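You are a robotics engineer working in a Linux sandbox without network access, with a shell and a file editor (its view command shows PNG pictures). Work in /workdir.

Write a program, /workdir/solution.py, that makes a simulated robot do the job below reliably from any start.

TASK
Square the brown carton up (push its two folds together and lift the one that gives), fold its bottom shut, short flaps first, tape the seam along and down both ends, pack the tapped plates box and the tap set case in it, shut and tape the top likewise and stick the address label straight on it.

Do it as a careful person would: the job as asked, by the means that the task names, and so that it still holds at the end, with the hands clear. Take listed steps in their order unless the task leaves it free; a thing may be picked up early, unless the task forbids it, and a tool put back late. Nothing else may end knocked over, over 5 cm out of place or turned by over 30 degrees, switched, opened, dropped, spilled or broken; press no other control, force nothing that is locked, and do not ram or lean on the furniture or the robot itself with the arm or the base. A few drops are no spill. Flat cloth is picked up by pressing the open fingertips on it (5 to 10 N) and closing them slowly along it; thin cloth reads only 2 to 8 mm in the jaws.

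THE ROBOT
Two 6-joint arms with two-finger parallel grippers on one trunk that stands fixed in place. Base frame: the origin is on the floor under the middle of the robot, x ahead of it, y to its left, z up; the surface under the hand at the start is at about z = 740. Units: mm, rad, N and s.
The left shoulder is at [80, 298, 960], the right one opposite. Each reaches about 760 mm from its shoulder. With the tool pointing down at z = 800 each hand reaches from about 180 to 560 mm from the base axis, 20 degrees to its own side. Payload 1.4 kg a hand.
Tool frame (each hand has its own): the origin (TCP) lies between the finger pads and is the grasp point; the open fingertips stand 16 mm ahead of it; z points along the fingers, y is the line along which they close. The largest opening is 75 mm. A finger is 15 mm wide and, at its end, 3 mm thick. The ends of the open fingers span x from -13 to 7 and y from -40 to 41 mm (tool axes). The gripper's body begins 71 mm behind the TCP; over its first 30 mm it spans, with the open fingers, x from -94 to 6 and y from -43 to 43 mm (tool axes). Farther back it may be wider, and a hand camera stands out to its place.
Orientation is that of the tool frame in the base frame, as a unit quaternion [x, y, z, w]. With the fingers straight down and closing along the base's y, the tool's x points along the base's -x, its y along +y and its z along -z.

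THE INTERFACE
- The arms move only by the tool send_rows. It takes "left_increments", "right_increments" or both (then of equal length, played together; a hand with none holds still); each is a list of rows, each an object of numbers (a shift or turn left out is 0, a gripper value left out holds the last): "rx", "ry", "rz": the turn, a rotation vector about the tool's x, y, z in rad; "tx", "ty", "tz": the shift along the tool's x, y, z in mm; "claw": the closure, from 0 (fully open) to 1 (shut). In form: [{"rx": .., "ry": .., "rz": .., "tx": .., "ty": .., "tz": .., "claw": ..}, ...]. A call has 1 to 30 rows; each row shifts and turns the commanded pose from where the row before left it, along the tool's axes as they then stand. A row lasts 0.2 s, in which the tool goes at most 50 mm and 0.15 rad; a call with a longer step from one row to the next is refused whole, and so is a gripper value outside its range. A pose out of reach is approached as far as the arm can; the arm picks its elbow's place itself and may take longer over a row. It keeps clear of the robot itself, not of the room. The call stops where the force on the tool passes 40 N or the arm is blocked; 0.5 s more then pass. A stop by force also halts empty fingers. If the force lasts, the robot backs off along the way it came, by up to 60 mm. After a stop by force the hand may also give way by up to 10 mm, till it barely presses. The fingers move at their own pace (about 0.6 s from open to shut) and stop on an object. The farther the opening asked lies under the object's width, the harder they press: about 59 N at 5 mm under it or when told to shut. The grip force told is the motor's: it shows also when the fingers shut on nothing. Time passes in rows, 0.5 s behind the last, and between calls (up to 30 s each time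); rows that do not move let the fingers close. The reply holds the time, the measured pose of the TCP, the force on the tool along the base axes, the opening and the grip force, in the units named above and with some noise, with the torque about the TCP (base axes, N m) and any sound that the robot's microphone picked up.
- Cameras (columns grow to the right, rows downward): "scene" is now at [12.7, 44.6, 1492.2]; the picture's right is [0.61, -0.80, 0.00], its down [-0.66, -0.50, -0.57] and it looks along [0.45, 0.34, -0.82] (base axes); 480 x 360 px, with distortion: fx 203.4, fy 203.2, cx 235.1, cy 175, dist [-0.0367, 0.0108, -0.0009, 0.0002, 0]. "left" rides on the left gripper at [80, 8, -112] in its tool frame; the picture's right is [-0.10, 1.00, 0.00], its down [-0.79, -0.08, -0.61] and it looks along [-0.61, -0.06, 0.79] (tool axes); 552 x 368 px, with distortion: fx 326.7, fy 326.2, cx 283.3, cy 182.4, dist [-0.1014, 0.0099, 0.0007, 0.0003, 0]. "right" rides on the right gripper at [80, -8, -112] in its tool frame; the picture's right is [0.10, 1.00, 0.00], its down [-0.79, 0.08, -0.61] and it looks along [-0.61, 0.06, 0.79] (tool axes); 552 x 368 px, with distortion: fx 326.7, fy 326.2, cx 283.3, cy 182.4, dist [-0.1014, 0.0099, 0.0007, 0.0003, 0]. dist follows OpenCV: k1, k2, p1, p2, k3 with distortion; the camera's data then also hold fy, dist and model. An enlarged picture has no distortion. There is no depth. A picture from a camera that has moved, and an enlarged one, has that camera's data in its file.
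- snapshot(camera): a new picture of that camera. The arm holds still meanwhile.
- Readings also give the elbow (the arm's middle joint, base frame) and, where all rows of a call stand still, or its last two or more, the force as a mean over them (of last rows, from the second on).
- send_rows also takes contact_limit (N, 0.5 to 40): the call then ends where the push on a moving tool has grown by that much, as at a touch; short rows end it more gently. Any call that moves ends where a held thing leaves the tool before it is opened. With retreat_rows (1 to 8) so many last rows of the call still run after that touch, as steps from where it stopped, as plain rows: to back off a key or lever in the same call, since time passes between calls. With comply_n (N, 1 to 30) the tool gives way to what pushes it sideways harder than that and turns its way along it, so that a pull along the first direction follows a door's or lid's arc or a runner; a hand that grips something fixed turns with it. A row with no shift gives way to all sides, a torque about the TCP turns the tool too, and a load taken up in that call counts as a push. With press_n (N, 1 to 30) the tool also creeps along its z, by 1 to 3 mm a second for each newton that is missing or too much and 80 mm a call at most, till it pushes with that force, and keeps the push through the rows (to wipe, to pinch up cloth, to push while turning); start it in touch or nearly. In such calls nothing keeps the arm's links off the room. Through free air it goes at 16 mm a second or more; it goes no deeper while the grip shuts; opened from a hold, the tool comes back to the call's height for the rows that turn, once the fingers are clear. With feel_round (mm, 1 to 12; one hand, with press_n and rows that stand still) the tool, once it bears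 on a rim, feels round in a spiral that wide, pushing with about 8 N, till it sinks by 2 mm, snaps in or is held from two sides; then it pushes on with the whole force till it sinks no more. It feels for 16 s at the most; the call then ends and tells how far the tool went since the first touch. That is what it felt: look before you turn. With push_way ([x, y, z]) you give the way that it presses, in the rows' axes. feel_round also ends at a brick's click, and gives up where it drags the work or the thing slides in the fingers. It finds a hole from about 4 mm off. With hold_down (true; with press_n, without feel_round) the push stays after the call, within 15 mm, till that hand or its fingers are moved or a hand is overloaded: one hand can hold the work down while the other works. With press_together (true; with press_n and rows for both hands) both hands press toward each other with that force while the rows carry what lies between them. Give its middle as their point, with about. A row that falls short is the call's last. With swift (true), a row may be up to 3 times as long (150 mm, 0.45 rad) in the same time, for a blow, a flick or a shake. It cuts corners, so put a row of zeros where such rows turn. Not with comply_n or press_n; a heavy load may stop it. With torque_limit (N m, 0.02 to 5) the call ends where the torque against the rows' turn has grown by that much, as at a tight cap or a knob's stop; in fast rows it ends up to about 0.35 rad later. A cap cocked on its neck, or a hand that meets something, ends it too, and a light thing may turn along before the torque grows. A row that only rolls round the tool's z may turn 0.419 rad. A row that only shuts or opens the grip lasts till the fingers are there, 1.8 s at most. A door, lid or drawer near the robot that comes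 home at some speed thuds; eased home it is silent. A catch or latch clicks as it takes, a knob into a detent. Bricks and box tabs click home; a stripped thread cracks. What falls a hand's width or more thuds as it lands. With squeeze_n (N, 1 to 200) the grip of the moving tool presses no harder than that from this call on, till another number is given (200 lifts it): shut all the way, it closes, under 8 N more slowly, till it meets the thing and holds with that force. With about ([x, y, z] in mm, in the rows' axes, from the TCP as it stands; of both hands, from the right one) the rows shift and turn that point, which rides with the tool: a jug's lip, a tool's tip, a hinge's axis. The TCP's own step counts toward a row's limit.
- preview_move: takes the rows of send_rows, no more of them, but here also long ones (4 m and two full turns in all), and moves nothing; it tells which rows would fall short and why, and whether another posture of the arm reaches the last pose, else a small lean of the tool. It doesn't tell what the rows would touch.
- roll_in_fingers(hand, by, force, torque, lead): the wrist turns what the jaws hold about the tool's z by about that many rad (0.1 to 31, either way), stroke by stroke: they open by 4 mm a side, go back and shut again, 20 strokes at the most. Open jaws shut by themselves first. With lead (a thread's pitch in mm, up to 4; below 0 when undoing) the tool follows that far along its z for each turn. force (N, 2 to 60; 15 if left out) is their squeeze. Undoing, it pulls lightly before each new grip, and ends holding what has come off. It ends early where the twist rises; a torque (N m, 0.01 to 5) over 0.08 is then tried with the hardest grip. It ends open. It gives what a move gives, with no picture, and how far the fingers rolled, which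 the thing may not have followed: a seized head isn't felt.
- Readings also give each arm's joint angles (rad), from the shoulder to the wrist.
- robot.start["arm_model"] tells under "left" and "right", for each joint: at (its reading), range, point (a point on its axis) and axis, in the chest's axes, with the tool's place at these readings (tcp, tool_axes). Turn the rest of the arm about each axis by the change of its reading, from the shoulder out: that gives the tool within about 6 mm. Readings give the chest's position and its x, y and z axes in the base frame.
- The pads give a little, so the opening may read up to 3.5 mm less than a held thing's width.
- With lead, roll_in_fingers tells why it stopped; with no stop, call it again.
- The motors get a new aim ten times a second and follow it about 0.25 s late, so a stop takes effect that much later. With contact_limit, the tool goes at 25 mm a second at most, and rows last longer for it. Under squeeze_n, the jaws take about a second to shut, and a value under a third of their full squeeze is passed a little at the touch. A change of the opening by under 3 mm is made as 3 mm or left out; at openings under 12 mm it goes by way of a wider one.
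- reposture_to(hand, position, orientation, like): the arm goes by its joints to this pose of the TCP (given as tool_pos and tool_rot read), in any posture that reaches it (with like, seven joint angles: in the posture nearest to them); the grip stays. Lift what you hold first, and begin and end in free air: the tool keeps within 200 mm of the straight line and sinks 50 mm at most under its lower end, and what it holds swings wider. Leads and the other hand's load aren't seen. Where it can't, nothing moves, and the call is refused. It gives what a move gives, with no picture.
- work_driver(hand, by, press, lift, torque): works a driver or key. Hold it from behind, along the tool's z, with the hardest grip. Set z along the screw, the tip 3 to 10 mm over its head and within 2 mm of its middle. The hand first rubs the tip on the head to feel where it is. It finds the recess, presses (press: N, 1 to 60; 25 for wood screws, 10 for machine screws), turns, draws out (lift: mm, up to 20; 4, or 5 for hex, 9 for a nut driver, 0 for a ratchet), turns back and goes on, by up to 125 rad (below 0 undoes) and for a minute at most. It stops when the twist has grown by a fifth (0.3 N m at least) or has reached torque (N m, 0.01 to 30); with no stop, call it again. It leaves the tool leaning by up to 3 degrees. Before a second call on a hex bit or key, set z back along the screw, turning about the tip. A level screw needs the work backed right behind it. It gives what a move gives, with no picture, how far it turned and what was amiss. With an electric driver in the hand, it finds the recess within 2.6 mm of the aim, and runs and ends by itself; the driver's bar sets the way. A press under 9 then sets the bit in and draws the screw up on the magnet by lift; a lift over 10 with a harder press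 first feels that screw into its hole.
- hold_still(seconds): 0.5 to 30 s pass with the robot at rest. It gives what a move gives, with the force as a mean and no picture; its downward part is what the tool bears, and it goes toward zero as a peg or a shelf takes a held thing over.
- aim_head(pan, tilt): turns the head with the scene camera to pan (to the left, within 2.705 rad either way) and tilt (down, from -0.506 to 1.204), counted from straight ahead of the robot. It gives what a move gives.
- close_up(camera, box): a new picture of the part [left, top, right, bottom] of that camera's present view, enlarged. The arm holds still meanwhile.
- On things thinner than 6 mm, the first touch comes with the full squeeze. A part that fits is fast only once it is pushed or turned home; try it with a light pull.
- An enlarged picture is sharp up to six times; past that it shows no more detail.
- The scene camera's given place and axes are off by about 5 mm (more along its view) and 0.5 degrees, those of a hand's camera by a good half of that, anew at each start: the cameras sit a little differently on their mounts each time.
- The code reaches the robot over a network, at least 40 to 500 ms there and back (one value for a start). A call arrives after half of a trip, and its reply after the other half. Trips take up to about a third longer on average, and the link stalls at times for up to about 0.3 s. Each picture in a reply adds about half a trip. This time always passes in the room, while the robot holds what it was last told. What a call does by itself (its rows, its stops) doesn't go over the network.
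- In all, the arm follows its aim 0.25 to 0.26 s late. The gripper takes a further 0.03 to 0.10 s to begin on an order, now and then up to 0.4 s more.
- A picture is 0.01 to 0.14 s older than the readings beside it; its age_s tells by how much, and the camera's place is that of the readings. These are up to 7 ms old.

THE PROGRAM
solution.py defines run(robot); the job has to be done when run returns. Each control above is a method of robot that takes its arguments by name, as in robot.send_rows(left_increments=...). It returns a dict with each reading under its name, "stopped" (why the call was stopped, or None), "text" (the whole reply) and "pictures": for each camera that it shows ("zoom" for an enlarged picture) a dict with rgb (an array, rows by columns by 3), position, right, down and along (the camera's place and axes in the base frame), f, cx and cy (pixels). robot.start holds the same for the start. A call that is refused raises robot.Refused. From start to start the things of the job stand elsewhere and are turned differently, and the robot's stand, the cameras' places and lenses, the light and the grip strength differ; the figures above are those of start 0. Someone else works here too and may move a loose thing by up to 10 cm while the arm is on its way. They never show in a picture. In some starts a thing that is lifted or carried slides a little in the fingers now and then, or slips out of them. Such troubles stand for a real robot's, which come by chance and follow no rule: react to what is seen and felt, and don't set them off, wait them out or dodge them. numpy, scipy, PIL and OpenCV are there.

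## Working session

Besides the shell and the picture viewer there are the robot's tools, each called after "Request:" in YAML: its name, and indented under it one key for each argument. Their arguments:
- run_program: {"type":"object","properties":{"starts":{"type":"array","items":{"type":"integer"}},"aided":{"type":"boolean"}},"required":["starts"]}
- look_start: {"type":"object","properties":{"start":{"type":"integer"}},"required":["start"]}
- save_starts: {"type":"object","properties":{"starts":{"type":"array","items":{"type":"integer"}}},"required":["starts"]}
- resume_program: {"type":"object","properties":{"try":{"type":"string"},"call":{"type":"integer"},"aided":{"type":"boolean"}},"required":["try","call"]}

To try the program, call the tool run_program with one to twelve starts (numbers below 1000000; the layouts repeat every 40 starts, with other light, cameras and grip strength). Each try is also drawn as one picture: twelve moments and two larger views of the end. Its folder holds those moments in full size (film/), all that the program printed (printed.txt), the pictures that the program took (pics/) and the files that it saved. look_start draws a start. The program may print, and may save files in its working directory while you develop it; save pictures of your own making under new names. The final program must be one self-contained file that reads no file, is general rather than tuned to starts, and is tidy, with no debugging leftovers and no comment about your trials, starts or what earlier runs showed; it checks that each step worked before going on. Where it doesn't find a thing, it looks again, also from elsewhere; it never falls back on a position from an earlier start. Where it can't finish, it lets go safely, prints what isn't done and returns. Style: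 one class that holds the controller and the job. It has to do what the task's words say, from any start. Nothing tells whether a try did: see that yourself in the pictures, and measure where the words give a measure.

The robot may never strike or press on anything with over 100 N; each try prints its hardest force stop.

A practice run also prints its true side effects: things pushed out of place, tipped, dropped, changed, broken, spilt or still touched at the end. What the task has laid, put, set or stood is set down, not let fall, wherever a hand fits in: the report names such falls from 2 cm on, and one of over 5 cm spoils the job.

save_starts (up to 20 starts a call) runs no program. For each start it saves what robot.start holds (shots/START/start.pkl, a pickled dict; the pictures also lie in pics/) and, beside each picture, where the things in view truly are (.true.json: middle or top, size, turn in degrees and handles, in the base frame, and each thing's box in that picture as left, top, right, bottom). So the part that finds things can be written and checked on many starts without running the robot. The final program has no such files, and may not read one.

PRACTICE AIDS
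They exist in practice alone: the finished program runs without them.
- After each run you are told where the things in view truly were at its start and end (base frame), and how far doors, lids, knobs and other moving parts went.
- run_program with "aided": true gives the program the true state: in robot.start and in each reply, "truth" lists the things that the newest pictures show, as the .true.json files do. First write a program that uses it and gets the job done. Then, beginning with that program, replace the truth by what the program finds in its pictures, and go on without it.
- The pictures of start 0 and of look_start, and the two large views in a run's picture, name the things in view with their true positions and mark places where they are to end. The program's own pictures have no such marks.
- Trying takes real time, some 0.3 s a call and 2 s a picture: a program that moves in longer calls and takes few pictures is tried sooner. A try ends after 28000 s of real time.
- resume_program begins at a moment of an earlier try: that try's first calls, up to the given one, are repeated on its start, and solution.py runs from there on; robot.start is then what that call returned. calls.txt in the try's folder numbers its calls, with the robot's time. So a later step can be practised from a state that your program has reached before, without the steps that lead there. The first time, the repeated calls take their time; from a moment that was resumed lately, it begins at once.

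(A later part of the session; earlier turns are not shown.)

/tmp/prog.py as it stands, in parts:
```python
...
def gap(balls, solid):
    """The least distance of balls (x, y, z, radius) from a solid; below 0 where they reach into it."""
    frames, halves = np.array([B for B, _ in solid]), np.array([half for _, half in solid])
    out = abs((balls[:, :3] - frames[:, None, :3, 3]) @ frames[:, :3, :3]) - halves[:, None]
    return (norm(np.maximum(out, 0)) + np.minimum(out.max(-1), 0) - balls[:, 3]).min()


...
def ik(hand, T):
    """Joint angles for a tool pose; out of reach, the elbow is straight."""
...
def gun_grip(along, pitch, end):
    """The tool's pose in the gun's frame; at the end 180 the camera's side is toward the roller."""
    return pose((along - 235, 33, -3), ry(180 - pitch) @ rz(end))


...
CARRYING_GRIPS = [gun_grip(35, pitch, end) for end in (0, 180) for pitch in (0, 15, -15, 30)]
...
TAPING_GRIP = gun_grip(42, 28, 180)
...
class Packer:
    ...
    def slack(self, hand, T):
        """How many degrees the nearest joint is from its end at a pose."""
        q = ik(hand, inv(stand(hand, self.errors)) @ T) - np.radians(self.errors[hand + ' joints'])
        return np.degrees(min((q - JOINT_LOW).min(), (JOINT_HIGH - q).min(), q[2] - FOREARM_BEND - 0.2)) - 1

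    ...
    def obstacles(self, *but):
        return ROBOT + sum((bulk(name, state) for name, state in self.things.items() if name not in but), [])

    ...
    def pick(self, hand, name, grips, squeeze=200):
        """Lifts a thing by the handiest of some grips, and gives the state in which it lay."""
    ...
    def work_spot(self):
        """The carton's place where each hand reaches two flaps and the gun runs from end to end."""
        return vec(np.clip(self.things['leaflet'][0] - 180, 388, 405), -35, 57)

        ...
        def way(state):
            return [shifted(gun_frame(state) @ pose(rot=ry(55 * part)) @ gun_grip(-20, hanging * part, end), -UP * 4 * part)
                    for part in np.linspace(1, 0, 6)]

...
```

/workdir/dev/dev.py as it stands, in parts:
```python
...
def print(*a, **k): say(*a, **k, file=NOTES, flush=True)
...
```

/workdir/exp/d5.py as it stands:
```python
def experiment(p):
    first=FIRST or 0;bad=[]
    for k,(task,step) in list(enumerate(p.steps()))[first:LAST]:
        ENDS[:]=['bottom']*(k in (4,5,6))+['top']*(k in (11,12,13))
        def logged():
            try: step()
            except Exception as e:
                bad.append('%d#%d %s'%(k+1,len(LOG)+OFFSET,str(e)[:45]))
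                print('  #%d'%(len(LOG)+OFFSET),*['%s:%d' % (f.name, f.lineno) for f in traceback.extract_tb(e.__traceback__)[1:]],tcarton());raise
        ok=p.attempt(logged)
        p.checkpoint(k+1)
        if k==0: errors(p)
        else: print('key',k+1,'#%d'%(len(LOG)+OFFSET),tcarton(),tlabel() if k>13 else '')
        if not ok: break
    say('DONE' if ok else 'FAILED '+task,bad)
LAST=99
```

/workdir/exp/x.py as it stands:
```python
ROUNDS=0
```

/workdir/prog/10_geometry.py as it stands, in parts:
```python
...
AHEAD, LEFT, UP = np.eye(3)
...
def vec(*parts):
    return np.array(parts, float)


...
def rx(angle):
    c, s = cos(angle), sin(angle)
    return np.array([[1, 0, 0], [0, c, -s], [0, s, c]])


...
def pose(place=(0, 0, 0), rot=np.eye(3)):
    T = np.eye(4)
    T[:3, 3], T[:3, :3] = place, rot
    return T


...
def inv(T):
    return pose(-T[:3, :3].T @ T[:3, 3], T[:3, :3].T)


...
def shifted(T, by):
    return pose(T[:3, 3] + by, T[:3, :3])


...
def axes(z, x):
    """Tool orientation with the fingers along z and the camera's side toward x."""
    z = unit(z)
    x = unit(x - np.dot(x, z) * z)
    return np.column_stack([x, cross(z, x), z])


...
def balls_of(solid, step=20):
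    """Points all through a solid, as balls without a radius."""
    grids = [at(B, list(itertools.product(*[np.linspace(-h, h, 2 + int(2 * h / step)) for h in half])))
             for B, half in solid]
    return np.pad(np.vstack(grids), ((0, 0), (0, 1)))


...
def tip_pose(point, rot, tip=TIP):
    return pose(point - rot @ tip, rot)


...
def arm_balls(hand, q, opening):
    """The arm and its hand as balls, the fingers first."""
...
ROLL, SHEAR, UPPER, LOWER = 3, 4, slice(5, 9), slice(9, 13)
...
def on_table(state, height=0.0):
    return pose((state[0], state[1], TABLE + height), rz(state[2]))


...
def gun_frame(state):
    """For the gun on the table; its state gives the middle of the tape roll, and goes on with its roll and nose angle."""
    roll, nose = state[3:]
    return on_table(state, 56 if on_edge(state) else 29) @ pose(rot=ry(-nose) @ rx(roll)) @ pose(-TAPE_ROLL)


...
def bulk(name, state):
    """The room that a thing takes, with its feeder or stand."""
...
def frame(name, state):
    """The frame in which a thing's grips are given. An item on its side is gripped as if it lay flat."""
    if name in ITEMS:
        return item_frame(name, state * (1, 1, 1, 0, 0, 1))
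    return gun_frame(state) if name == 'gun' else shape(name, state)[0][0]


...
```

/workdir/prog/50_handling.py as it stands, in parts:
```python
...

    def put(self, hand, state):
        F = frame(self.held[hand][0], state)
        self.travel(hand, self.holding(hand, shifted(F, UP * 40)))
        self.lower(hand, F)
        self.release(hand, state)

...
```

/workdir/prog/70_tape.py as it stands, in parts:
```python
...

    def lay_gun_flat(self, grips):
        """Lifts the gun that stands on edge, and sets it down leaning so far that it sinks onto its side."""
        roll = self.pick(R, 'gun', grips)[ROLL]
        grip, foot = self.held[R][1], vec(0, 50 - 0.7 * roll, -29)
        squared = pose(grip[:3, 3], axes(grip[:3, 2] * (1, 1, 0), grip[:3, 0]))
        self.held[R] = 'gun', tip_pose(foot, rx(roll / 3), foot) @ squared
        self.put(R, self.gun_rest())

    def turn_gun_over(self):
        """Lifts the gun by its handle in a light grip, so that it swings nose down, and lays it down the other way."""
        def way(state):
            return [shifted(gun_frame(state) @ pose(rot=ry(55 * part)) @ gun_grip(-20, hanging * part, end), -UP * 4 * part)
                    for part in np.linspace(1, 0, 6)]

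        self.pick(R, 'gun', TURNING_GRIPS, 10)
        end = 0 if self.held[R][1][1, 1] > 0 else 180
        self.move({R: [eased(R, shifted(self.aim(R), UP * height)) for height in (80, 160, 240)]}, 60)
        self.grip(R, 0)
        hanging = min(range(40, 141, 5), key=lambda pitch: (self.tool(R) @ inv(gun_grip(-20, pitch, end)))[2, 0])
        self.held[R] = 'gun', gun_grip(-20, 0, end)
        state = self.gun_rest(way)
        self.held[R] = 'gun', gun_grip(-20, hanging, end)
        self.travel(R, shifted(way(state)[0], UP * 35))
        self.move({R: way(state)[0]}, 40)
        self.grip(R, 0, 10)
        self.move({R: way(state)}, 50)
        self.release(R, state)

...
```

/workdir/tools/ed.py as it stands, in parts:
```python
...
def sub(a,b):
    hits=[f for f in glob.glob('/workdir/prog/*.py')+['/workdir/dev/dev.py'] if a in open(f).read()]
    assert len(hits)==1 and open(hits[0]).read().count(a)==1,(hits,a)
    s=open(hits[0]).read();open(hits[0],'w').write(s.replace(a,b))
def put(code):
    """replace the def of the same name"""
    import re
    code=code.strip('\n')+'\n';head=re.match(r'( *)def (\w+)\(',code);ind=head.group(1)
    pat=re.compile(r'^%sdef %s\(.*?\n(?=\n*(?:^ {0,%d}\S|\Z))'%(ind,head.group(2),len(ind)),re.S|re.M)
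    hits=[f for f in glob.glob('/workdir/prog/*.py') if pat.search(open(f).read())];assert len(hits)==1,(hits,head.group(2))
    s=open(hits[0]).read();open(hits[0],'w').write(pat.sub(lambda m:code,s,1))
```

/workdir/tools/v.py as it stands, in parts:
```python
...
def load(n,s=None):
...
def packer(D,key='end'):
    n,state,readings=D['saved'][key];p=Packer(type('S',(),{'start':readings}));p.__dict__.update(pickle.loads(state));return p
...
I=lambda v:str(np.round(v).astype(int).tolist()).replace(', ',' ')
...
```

```bash
cd /workdir && cat > /tmp/b.py <<'E'
exec(open('/workdir/tools/v.py').read())
D=load(125,210)
for i,l in enumerate(D['log']):
    n=i+1
    if n>=600 and l['control'] in('send_rows','reposture_to'): print(n,l['who'][-4:],I(l['tool'][R][:3,3]),l['tool'][R][:3,2].round(1),I(np.degrees(ik(R,l['tool'][R]))),l['right_opening'],I(l['right_wrist_force']),l['stopped'])
p=packer(D);print(p.things,p.held,p.edge)
E
python3 /tmp/b.py; ./show eased loaded gap
```

```text
605 ['lay_gun_flat', 'pick', 'approach', 'travel'] [427 -212 921] [ 0. -0. -1.] [9 29 81 69 -1 48] 74.4 [-2 -1 -1] None
607 ['find_gun', 'lay_gun_flat', 'pick', 'move'] [438 -219 839] [ 0.3 -0.3 -0.9] [15 25 107 35 -20 56] 71.6 [-1 0 1] None
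608 ['find_gun', 'lay_gun_flat', 'pick', 'grip'] [438 -219 838] [ 0.3 -0.3 -0.9] [16 26 106 36 -20 57] 54.4 [0 0 0] None
609 ['find_gun', 'lay_gun_flat', 'pick', 'move'] [440 -219 880] [ 0.3 -0.3 -0.9] [15 22 101 44 -20 57] 54.4 [0 0 -4] None
610 ['tries', 'let_go', 'relax', 'move'] [435 -218 878] [ 0.3 -0.3 -0.9] [15 22 101 45 -19 56] 54.4 [1 0 -4] None
611 ['tries', 'let_go', 'relax', 'move'] [435 -218 878] [ 0.3 -0.3 -0.9] [15 22 101 45 -19 56] 54.4 [0 0 -4] None
612 ['experiment', 'tries', 'let_go', 'grip'] [435 -218 878] [ 0.3 -0.3 -0.9] [15 22 101 45 -19 56] 54.4 [0 0 -5] None
613 ['experiment', 'tries', 'let_go', 'move'] [435 -218 1056] [ 0.3 -0.3 -0.9] [16 20 64 82 -19 56] 54.4 [0 0 -4] None
614 ['tries', 'let_go', 'relax', 'move'] [431 -216 1053] [ 0.3 -0.3 -0.9] [16 20 64 83 -19 57] 54.4 [2 0 -2] None
615 ['tries', 'let_go', 'relax', 'move'] [431 -216 1052] [ 0.3 -0.3 -0.9] [16 20 64 83 -19 57] 54.4 [0 1 -3] None
616 ['experiment', 'tries', 'let_go', 'grip'] [431 -216 1052] [ 0.3 -0.3 -0.9] [16 20 64 83 -19 57] 54.4 [1 0 -4] None
617 ['experiment', 'tries', 'let_go', 'move'] [428 -216 1070] [ 0.4 -0.2 -0.9] [16 17 64 82 -19 56] 54.4 [2 0 -5] None
618 ['tries', 'let_go', 'relax', 'move'] [424 -215 1066] [ 0.3 -0.2 -0.9] [16 17 65 82 -18 57] 54.4 [-1 -1 -4] None
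619 ['tries', 'let_go', 'relax', 'move'] [424 -215 1066] [ 0.3 -0.2 -0.9] [16 17 65 82 -18 57] 54.4 [0 1 -4] None
620 ['experiment', 'tries', 'let_go', 'grip'] [424 -215 1066] [ 0.3 -0.2 -0.9] [16 17 65 82 -18 57] 54.4 [0 0 -4] None
621 ['experiment', 'tries', 'let_go', 'move'] [423 -215 1085] [ 0.4 -0.2 -0.9] [16 15 64 82 -19 57] 54.4 [0 1 -5] None
622 ['tries', 'let_go', 'relax', 'move'] [418 -214 1082] [ 0.4 -0.2 -0.9] [16 15 64 84 -18 57] 54.4 [-1 0 -5] None
623 ['tries', 'let_go', 'relax', 'move'] [418 -214 1082] [ 0.4 -0.2 -0.9] [16 15 64 84 -18 57] 54.4 [-1 -1 -4] None
624 ['experiment', 'tries', 'let_go', 'grip'] [418 -214 1082] [ 0.4 -0.2 -0.9] [16 15 64 84 -18 57] 54.4 [0 -1 -5] None
625 ['experiment', 'tries', 'let_go', 'move'] [416 -215 1100] [ 0.4 -0.2 -0.9] [16 12 65 82 -18 57] 54.4 [-1 0 -6] None
626 ['tries', 'let_go', 'relax', 'move'] [410 -214 1096] [ 0.4 -0.2 -0.9] [16 12 65 83 -18 57] 54.4 [2 0 -3] None
627 ['tries', 'let_go', 'relax', 'move'] [410 -214 1096] [ 0.4 -0.2 -0.9] [16 12 65 83 -18 57] 54.4 [0 0 -3] None
628 ['experiment', 'tries', 'let_go', 'grip'] [410 -214 1096] [ 0.4 -0.2 -0.9] [16 12 65 83 -18 57] 54.4 [0 0 -4] None
629 ['experiment', 'tries', 'let_go', 'move'] [408 -214 1114] [ 0.4 -0.2 -0.9] [17 10 64 83 -18 57] 54.4 [-2 0 -6] None
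630 ['tries', 'let_go', 'stand_clear', 'travel'] [439 -218 883] [ 0.3 -0.3 -0.9] [15 21 101 44 -20 56] 54.4 [1 1 -4] None
631 ['experiment', 'tries', 'let_go', 'move'] [438 -218 882] [ 0.3 -0.3 -0.9] [16 22 101 45 -20 57] 54.4 [0 0 -4] None
632 ['tries', 'let_go', 'stand_clear', 'travel'] [438 -218 882] [ 0.3 -0.3 -0.9] [16 22 101 45 -20 57] 54.4 [0 0 -5] None
633 ['tries', 'let_go', 'stand_clear', 'renew_aim'] [438 -218 882] [ 0.3 -0.3 -0.9] [16 22 101 45 -20 57] 54.4 [1 0 -4] None
634 ['tries', 'let_go', 'relax', 'move'] [434 -216 879] [ 0.3 -0.3 -0.9] [16 22 101 45 -19 57] 54.4 [1 0 -4] None
635 ['tries', 'let_go', 'relax', 'move'] [434 -216 879] [ 0.3 -0.3 -0.9] [16 22 101 45 -19 56] 54.4 [0 1 -4] None
636 ['experiment', 'tries', 'let_go', 'grip'] [434 -216 879] [ 0.3 -0.3 -0.9] [16 22 101 45 -19 56] 54.4 [0 0 -4] None
637 ['experiment', 'tries', 'let_go', 'move'] [433 -216 1058] [ 0.3 -0.3 -0.9] [16 19 65 81 -19 57] 54.4 [2 1 -3] None
639 ['_run_module_as_main', '_run_code', 'blind', 'travel'] [433 -216 1058] [ 0.3 -0.3 -0.9] [16 19 65 81 -19 57] 54.0 [1 0 -4] None
640 ['_run_module_as_main', '_run_code', 'blind', 'travel'] [268 -493 1572] [ 0.5 -0.4  0.8] [-43 -17 69 -13 0 0] 54.0 [0 0 -4] None
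{'leaflet': array([ 651. , -127.8,   -0.2]), 'label': array([621.4, 192.3,   0.4]), 'carton': array([400.7, -56.2,  56.1,   0. ,   0. ,  90. ,  90. ,  90. ,  90. ,   0. ,   0. ,   0. ,   0. ]), 'tapped plates box': array([362.4, 501.1,  -0.2,   0. ,   0. ,   0. ]), 'tap set case': array([359.2, 342.1,   2.1,   0. ,   0. ,   0. ])} {'right': ('gun', array([[   0.9,    0. ,    0.5, -132. ],
       [  -0.4,   -0.5,    0.8,   45.4],
       [   0.2,   -0.9,   -0.4,   43.5],
       [   0. ,    0. ,    0. ,    1. ]]))} 288.0
def eased(hand, T, tip=TIP):
    """The pose, leant outward about a fingertip as far as the arm needs to reach it in comfort."""
    point = at(T, tip)
    side = unit(cross(point - base(hand), UP))
    for lean in range(60):
        leant = tip_pose(point, turn(side * lean) @ T[:3, :3], tip)
        q = ik(hand, leant)
        if q[2] > 0.7 and q[3] < 1.42:
            break
    return leant

def loaded(hand, T, *loads):
    """The command under which the soft arm stands at T while it exerts the loads (point, force)."""
    q = ik(hand, T)
    return fk(hand, q + sum(torques(hand, q, point, force) for point, force in loads) * (1 / STIFFNESS + SAG))

def gap(balls, solid):
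    """The least distance of balls (x, y, z, radius) from a solid; below 0 where they reach into it."""
    frames, halves = np.array([B for B, _ in solid]), np.array([half for _, half in solid])
    out = abs((balls[:, :3] - frames[:, None, :3, 3]) @ frames[:, :3, :3]) - halves[:, None]
    return (norm(np.maximum(out, 0)) + np.minimum(out.max(-1), 0) - balls[:, 3]).min()
```

```bash
cd /workdir && cat tools/ed.py && cat > /tmp/b.py <<'E'
exec(open('/workdir/tools/v.py').read())
D=load(125,210);p=packer(D)
print('tilted model: gap at lifted pose',gap(p.load(R,ik(R,p.lifted[R])),p.obstacles()))
E
python3 /tmp/b.py; grep -n "gun_rest" prog/*.py
```

```text
import glob
def sub(a,b):
    hits=[f for f in glob.glob('/workdir/prog/*.py')+['/workdir/dev/dev.py'] if a in open(f).read()]
    assert len(hits)==1 and open(hits[0]).read().count(a)==1,(hits,a)
    s=open(hits[0]).read();open(hits[0],'w').write(s.replace(a,b))
def put(code):
    """replace the def of the same name"""
    import re
    code=code.strip('\n')+'\n';head=re.match(r'( *)def (\w+)\(',code);ind=head.group(1)
    pat=re.compile(r'^%sdef %s\(.*?\n(?=\n*(?:^ {0,%d}\S|\Z))'%(ind,head.group(2),len(ind)),re.S|re.M)
    hits=[f for f in glob.glob('/workdir/prog/*.py') if pat.search(open(f).read())];assert len(hits)==1,(hits,head.group(2))
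    s=open(hits[0]).read();open(hits[0],'w').write(pat.sub(lambda m:code,s,1))
tilted model: gap at lifted pose -1.4064166946861842
prog/70_tape.py:4:    def gun_rest(self, way=lambda state: []):
prog/70_tape.py:40:        self.put(R, self.gun_rest())
prog/70_tape.py:54:        state = self.gun_rest(way)
prog/70_tape.py:75:        self.put(R, self.gun_rest())
prog/70_tape.py:85:            self.put(R, self.gun_home if both else self.gun_rest())
prog/70_tape.py:136:        self.put(R, self.gun_rest())
prog/90_job.py:20:                self.put(hand, self.gun_rest())
```

```bash
cd /workdir && cat > /tmp/e.py <<'E'
exec(open('/workdir/tools/ed.py').read())
put('''
    def gun_rest(self, hold=None, way=lambda state: []):
        """A place for the gun in the hand beside the work, turned so that the hand can take it either way round,
        and can go through the poses that way gives for it. The hand ends in its present hold, or in a given one."""
        others = self.obstacles('carton') + [(on_table(self.work_spot()), vec(170, 130, 100))]
        hold = self.held[R][1] if hold is None else hold

        def merit(state):
            now, *later = (min(self.slack(R, shifted(gun_frame(state) @ grip, UP * height)) for height in (0, 80))
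                           for grip in (hold, TAPING_GRIP, *CARRYING_GRIPS[:2]))
            now = min(now, gap(balls_of(bulk('gun', state), 40), others) - 15, *(self.slack(R, T) for T in way(state)),
                      gap(arm_balls(R, ik(R, gun_frame(state) @ hold), 75), self.obstacles()) - 12)
            return min(now, 3), min(now, *later)

        places = itertools.product((400, 430, 460), (-330, -355, -380), range(-60, 181, 10))
        return max((vec(*place, 0, 0) for place in places), key=merit)
''')
put('''
    def lay_gun_flat(self, grips):
        """Lifts the gun that stands on edge, and sets it down leaning so far that it sinks onto its side."""
        roll = self.pick(R, 'gun', grips)[ROLL]
        grip, foot = self.held[R][1], vec(0, 50 - 0.7 * roll, -29)
        hold = tip_pose(foot, rx(roll / 3), foot) @ pose(grip[:3, 3], axes(grip[:3, 2] * (1, 1, 0), grip[:3, 0]))
        self.put(R, self.gun_rest(hold), hold @ inv(grip))
''')
sub('''        self.held[R] = 'gun', gun_grip(-20, 0, end)
        state = self.gun_rest(way)
        self.held[R] = 'gun', gun_grip(-20, hanging, end)
''','''        self.held[R] = 'gun', gun_grip(-20, hanging, end)
        state = self.gun_rest(gun_grip(-20, 0, end), way)
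''')
sub('''    def put(self, hand, state):
        F = frame(self.held[hand][0], state)
''','''    def put(self, hand, state, lean=pose()):
        F = frame(self.held[hand][0], state) @ lean
''')
E
python3 /tmp/e.py; grep -n "def put\|def pose" -A3 dev/dev.py prog/10_geometry.py | head -20; ./build -r 125_start210 d1 exp/d5.py exp/d30.py exp/x.py
```

```text
prog/10_geometry.py:82:def pose(place=(0, 0, 0), rot=np.eye(3)):
prog/10_geometry.py-83-    T = np.eye(4)
prog/10_geometry.py-84-    T[:3, 3], T[:3, :3] = place, rot
prog/10_geometry.py-85-    return T
resume 125_start210 529
```

Request:
resume_program:
  try: "125_start210"
  call: 529
  aided: true

```text
start 210: the program ran to its end; ended at 1213 s after 126 calls; force stops 0; side effects: none; picture: runs/126_start210/film.png
truly, at the start (base frame, mm): brown carton middle [462.0, -60.0, 742.0], turned -90.0 degrees; tapped plates box middle [397.0, 123.0, 762.0], turned -177.0 degrees; brown carton inside top [422.0, -60.0, 813.0], turned -90.0 degrees; tap set case middle [545.0, 78.0, 754.0], turned 6.0 degrees; address label middle [622.0, 190.0, 815.0], turned -90.0 degrees; thick washer middle [213.0, 451.0, 774.0], turned 0.0 degrees; knurled thumb nut middle [213.0, 508.0, 773.0], turned 0.0 degrees; drill bush middle [213.0, 565.0, 759.0], turned 0.0 degrees; jig parts board middle [183.0, 565.0, 759.0], turned 0.0 degrees; brown carton left bottom flap middle [385.0, -30.0, 748.0], turned to 0.0 degrees (shut 90.0, open 0.0); brown carton front bottom flap middle [381.0, -60.0, 742.0], turned to 0.0 degrees (shut 90.0, open 0.0); brown carton back bottom flap middle [381.0, -200.0, 751.0], turned to 0.0 degrees (shut 90.0, open 0.0); brown carton left wall middle [462.0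, -30.0, 748.0], turned to 2.0 degrees (shut 90.0, open 0.0); brown carton back wall middle [462.0, -200.0, 751.0], turned to 178.0 degrees (shut 90.0, open 0.0); brown carton left top flap middle [539.0, -30.0, 748.0], turned to 0.0 degrees (shut 90.0, open 0.0); brown carton front top flap middle [543.0, -60.0, 742.0], turned to 0.0 degrees (shut 90.0, open 0.0)
truly, at the end (base frame, mm): brown carton middle [354.0, -113.0, 856.0], turned -34.0 degrees; tapped plates box middle [364.0, 500.0, 762.0], turned 180.0 degrees; brown carton inside top [394.0, -54.0, 896.0], turned -34.0 degrees; tap set case middle [360.0, 340.0, 754.0], turned 2.0 degrees; address label middle [622.0, 190.0, 815.0], turned -90.0 degrees
truly, parts that move: brown carton left bottom flap turns from 90 (shut) to 0 (open) degrees: 0 at the start, -0.8 to 101.5 on the way, 89.9 at the end; brown carton front bottom flap turns from 90 (shut) to 0 (open) degrees: 0 at the start, 0 to 90.4 on the way, 90.1 at the end; brown carton back bottom flap turns from 90 (shut) to 0 (open) degrees: 0 at the start, 0 to 90.4 on the way, 90.3 at the end; brown carton left wall turns from 90 (shut) to 0 (open) degrees: 2 at the start, 2 to 135 on the way, 87.3 at the end; brown carton back wall turns from 90 (shut) to 0 (open) degrees: 178 at the start, 45 to 178 on the way, 92.7 at the end; brown carton left top flap turns from 90 (shut) to 0 (open) degrees: 0 at the start, 0 to 0 on the way, -0 at the end; brown carton front top flap turns from 90 (shut) to 0 (open) degrees: 0 at the start, -1 to 6.5 on the way, 1.3 at the end; brown carton back top flap turns from 90 (shut) to 0 (open) degrees: 0 at the start, -3.1 to 7.2 on the way, -1.6 at the end
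ok True
```

```bash
cd /workdir && cp -r prog dev/prog_127 && ./build exp/d5.py
```

```text
(no output)
```

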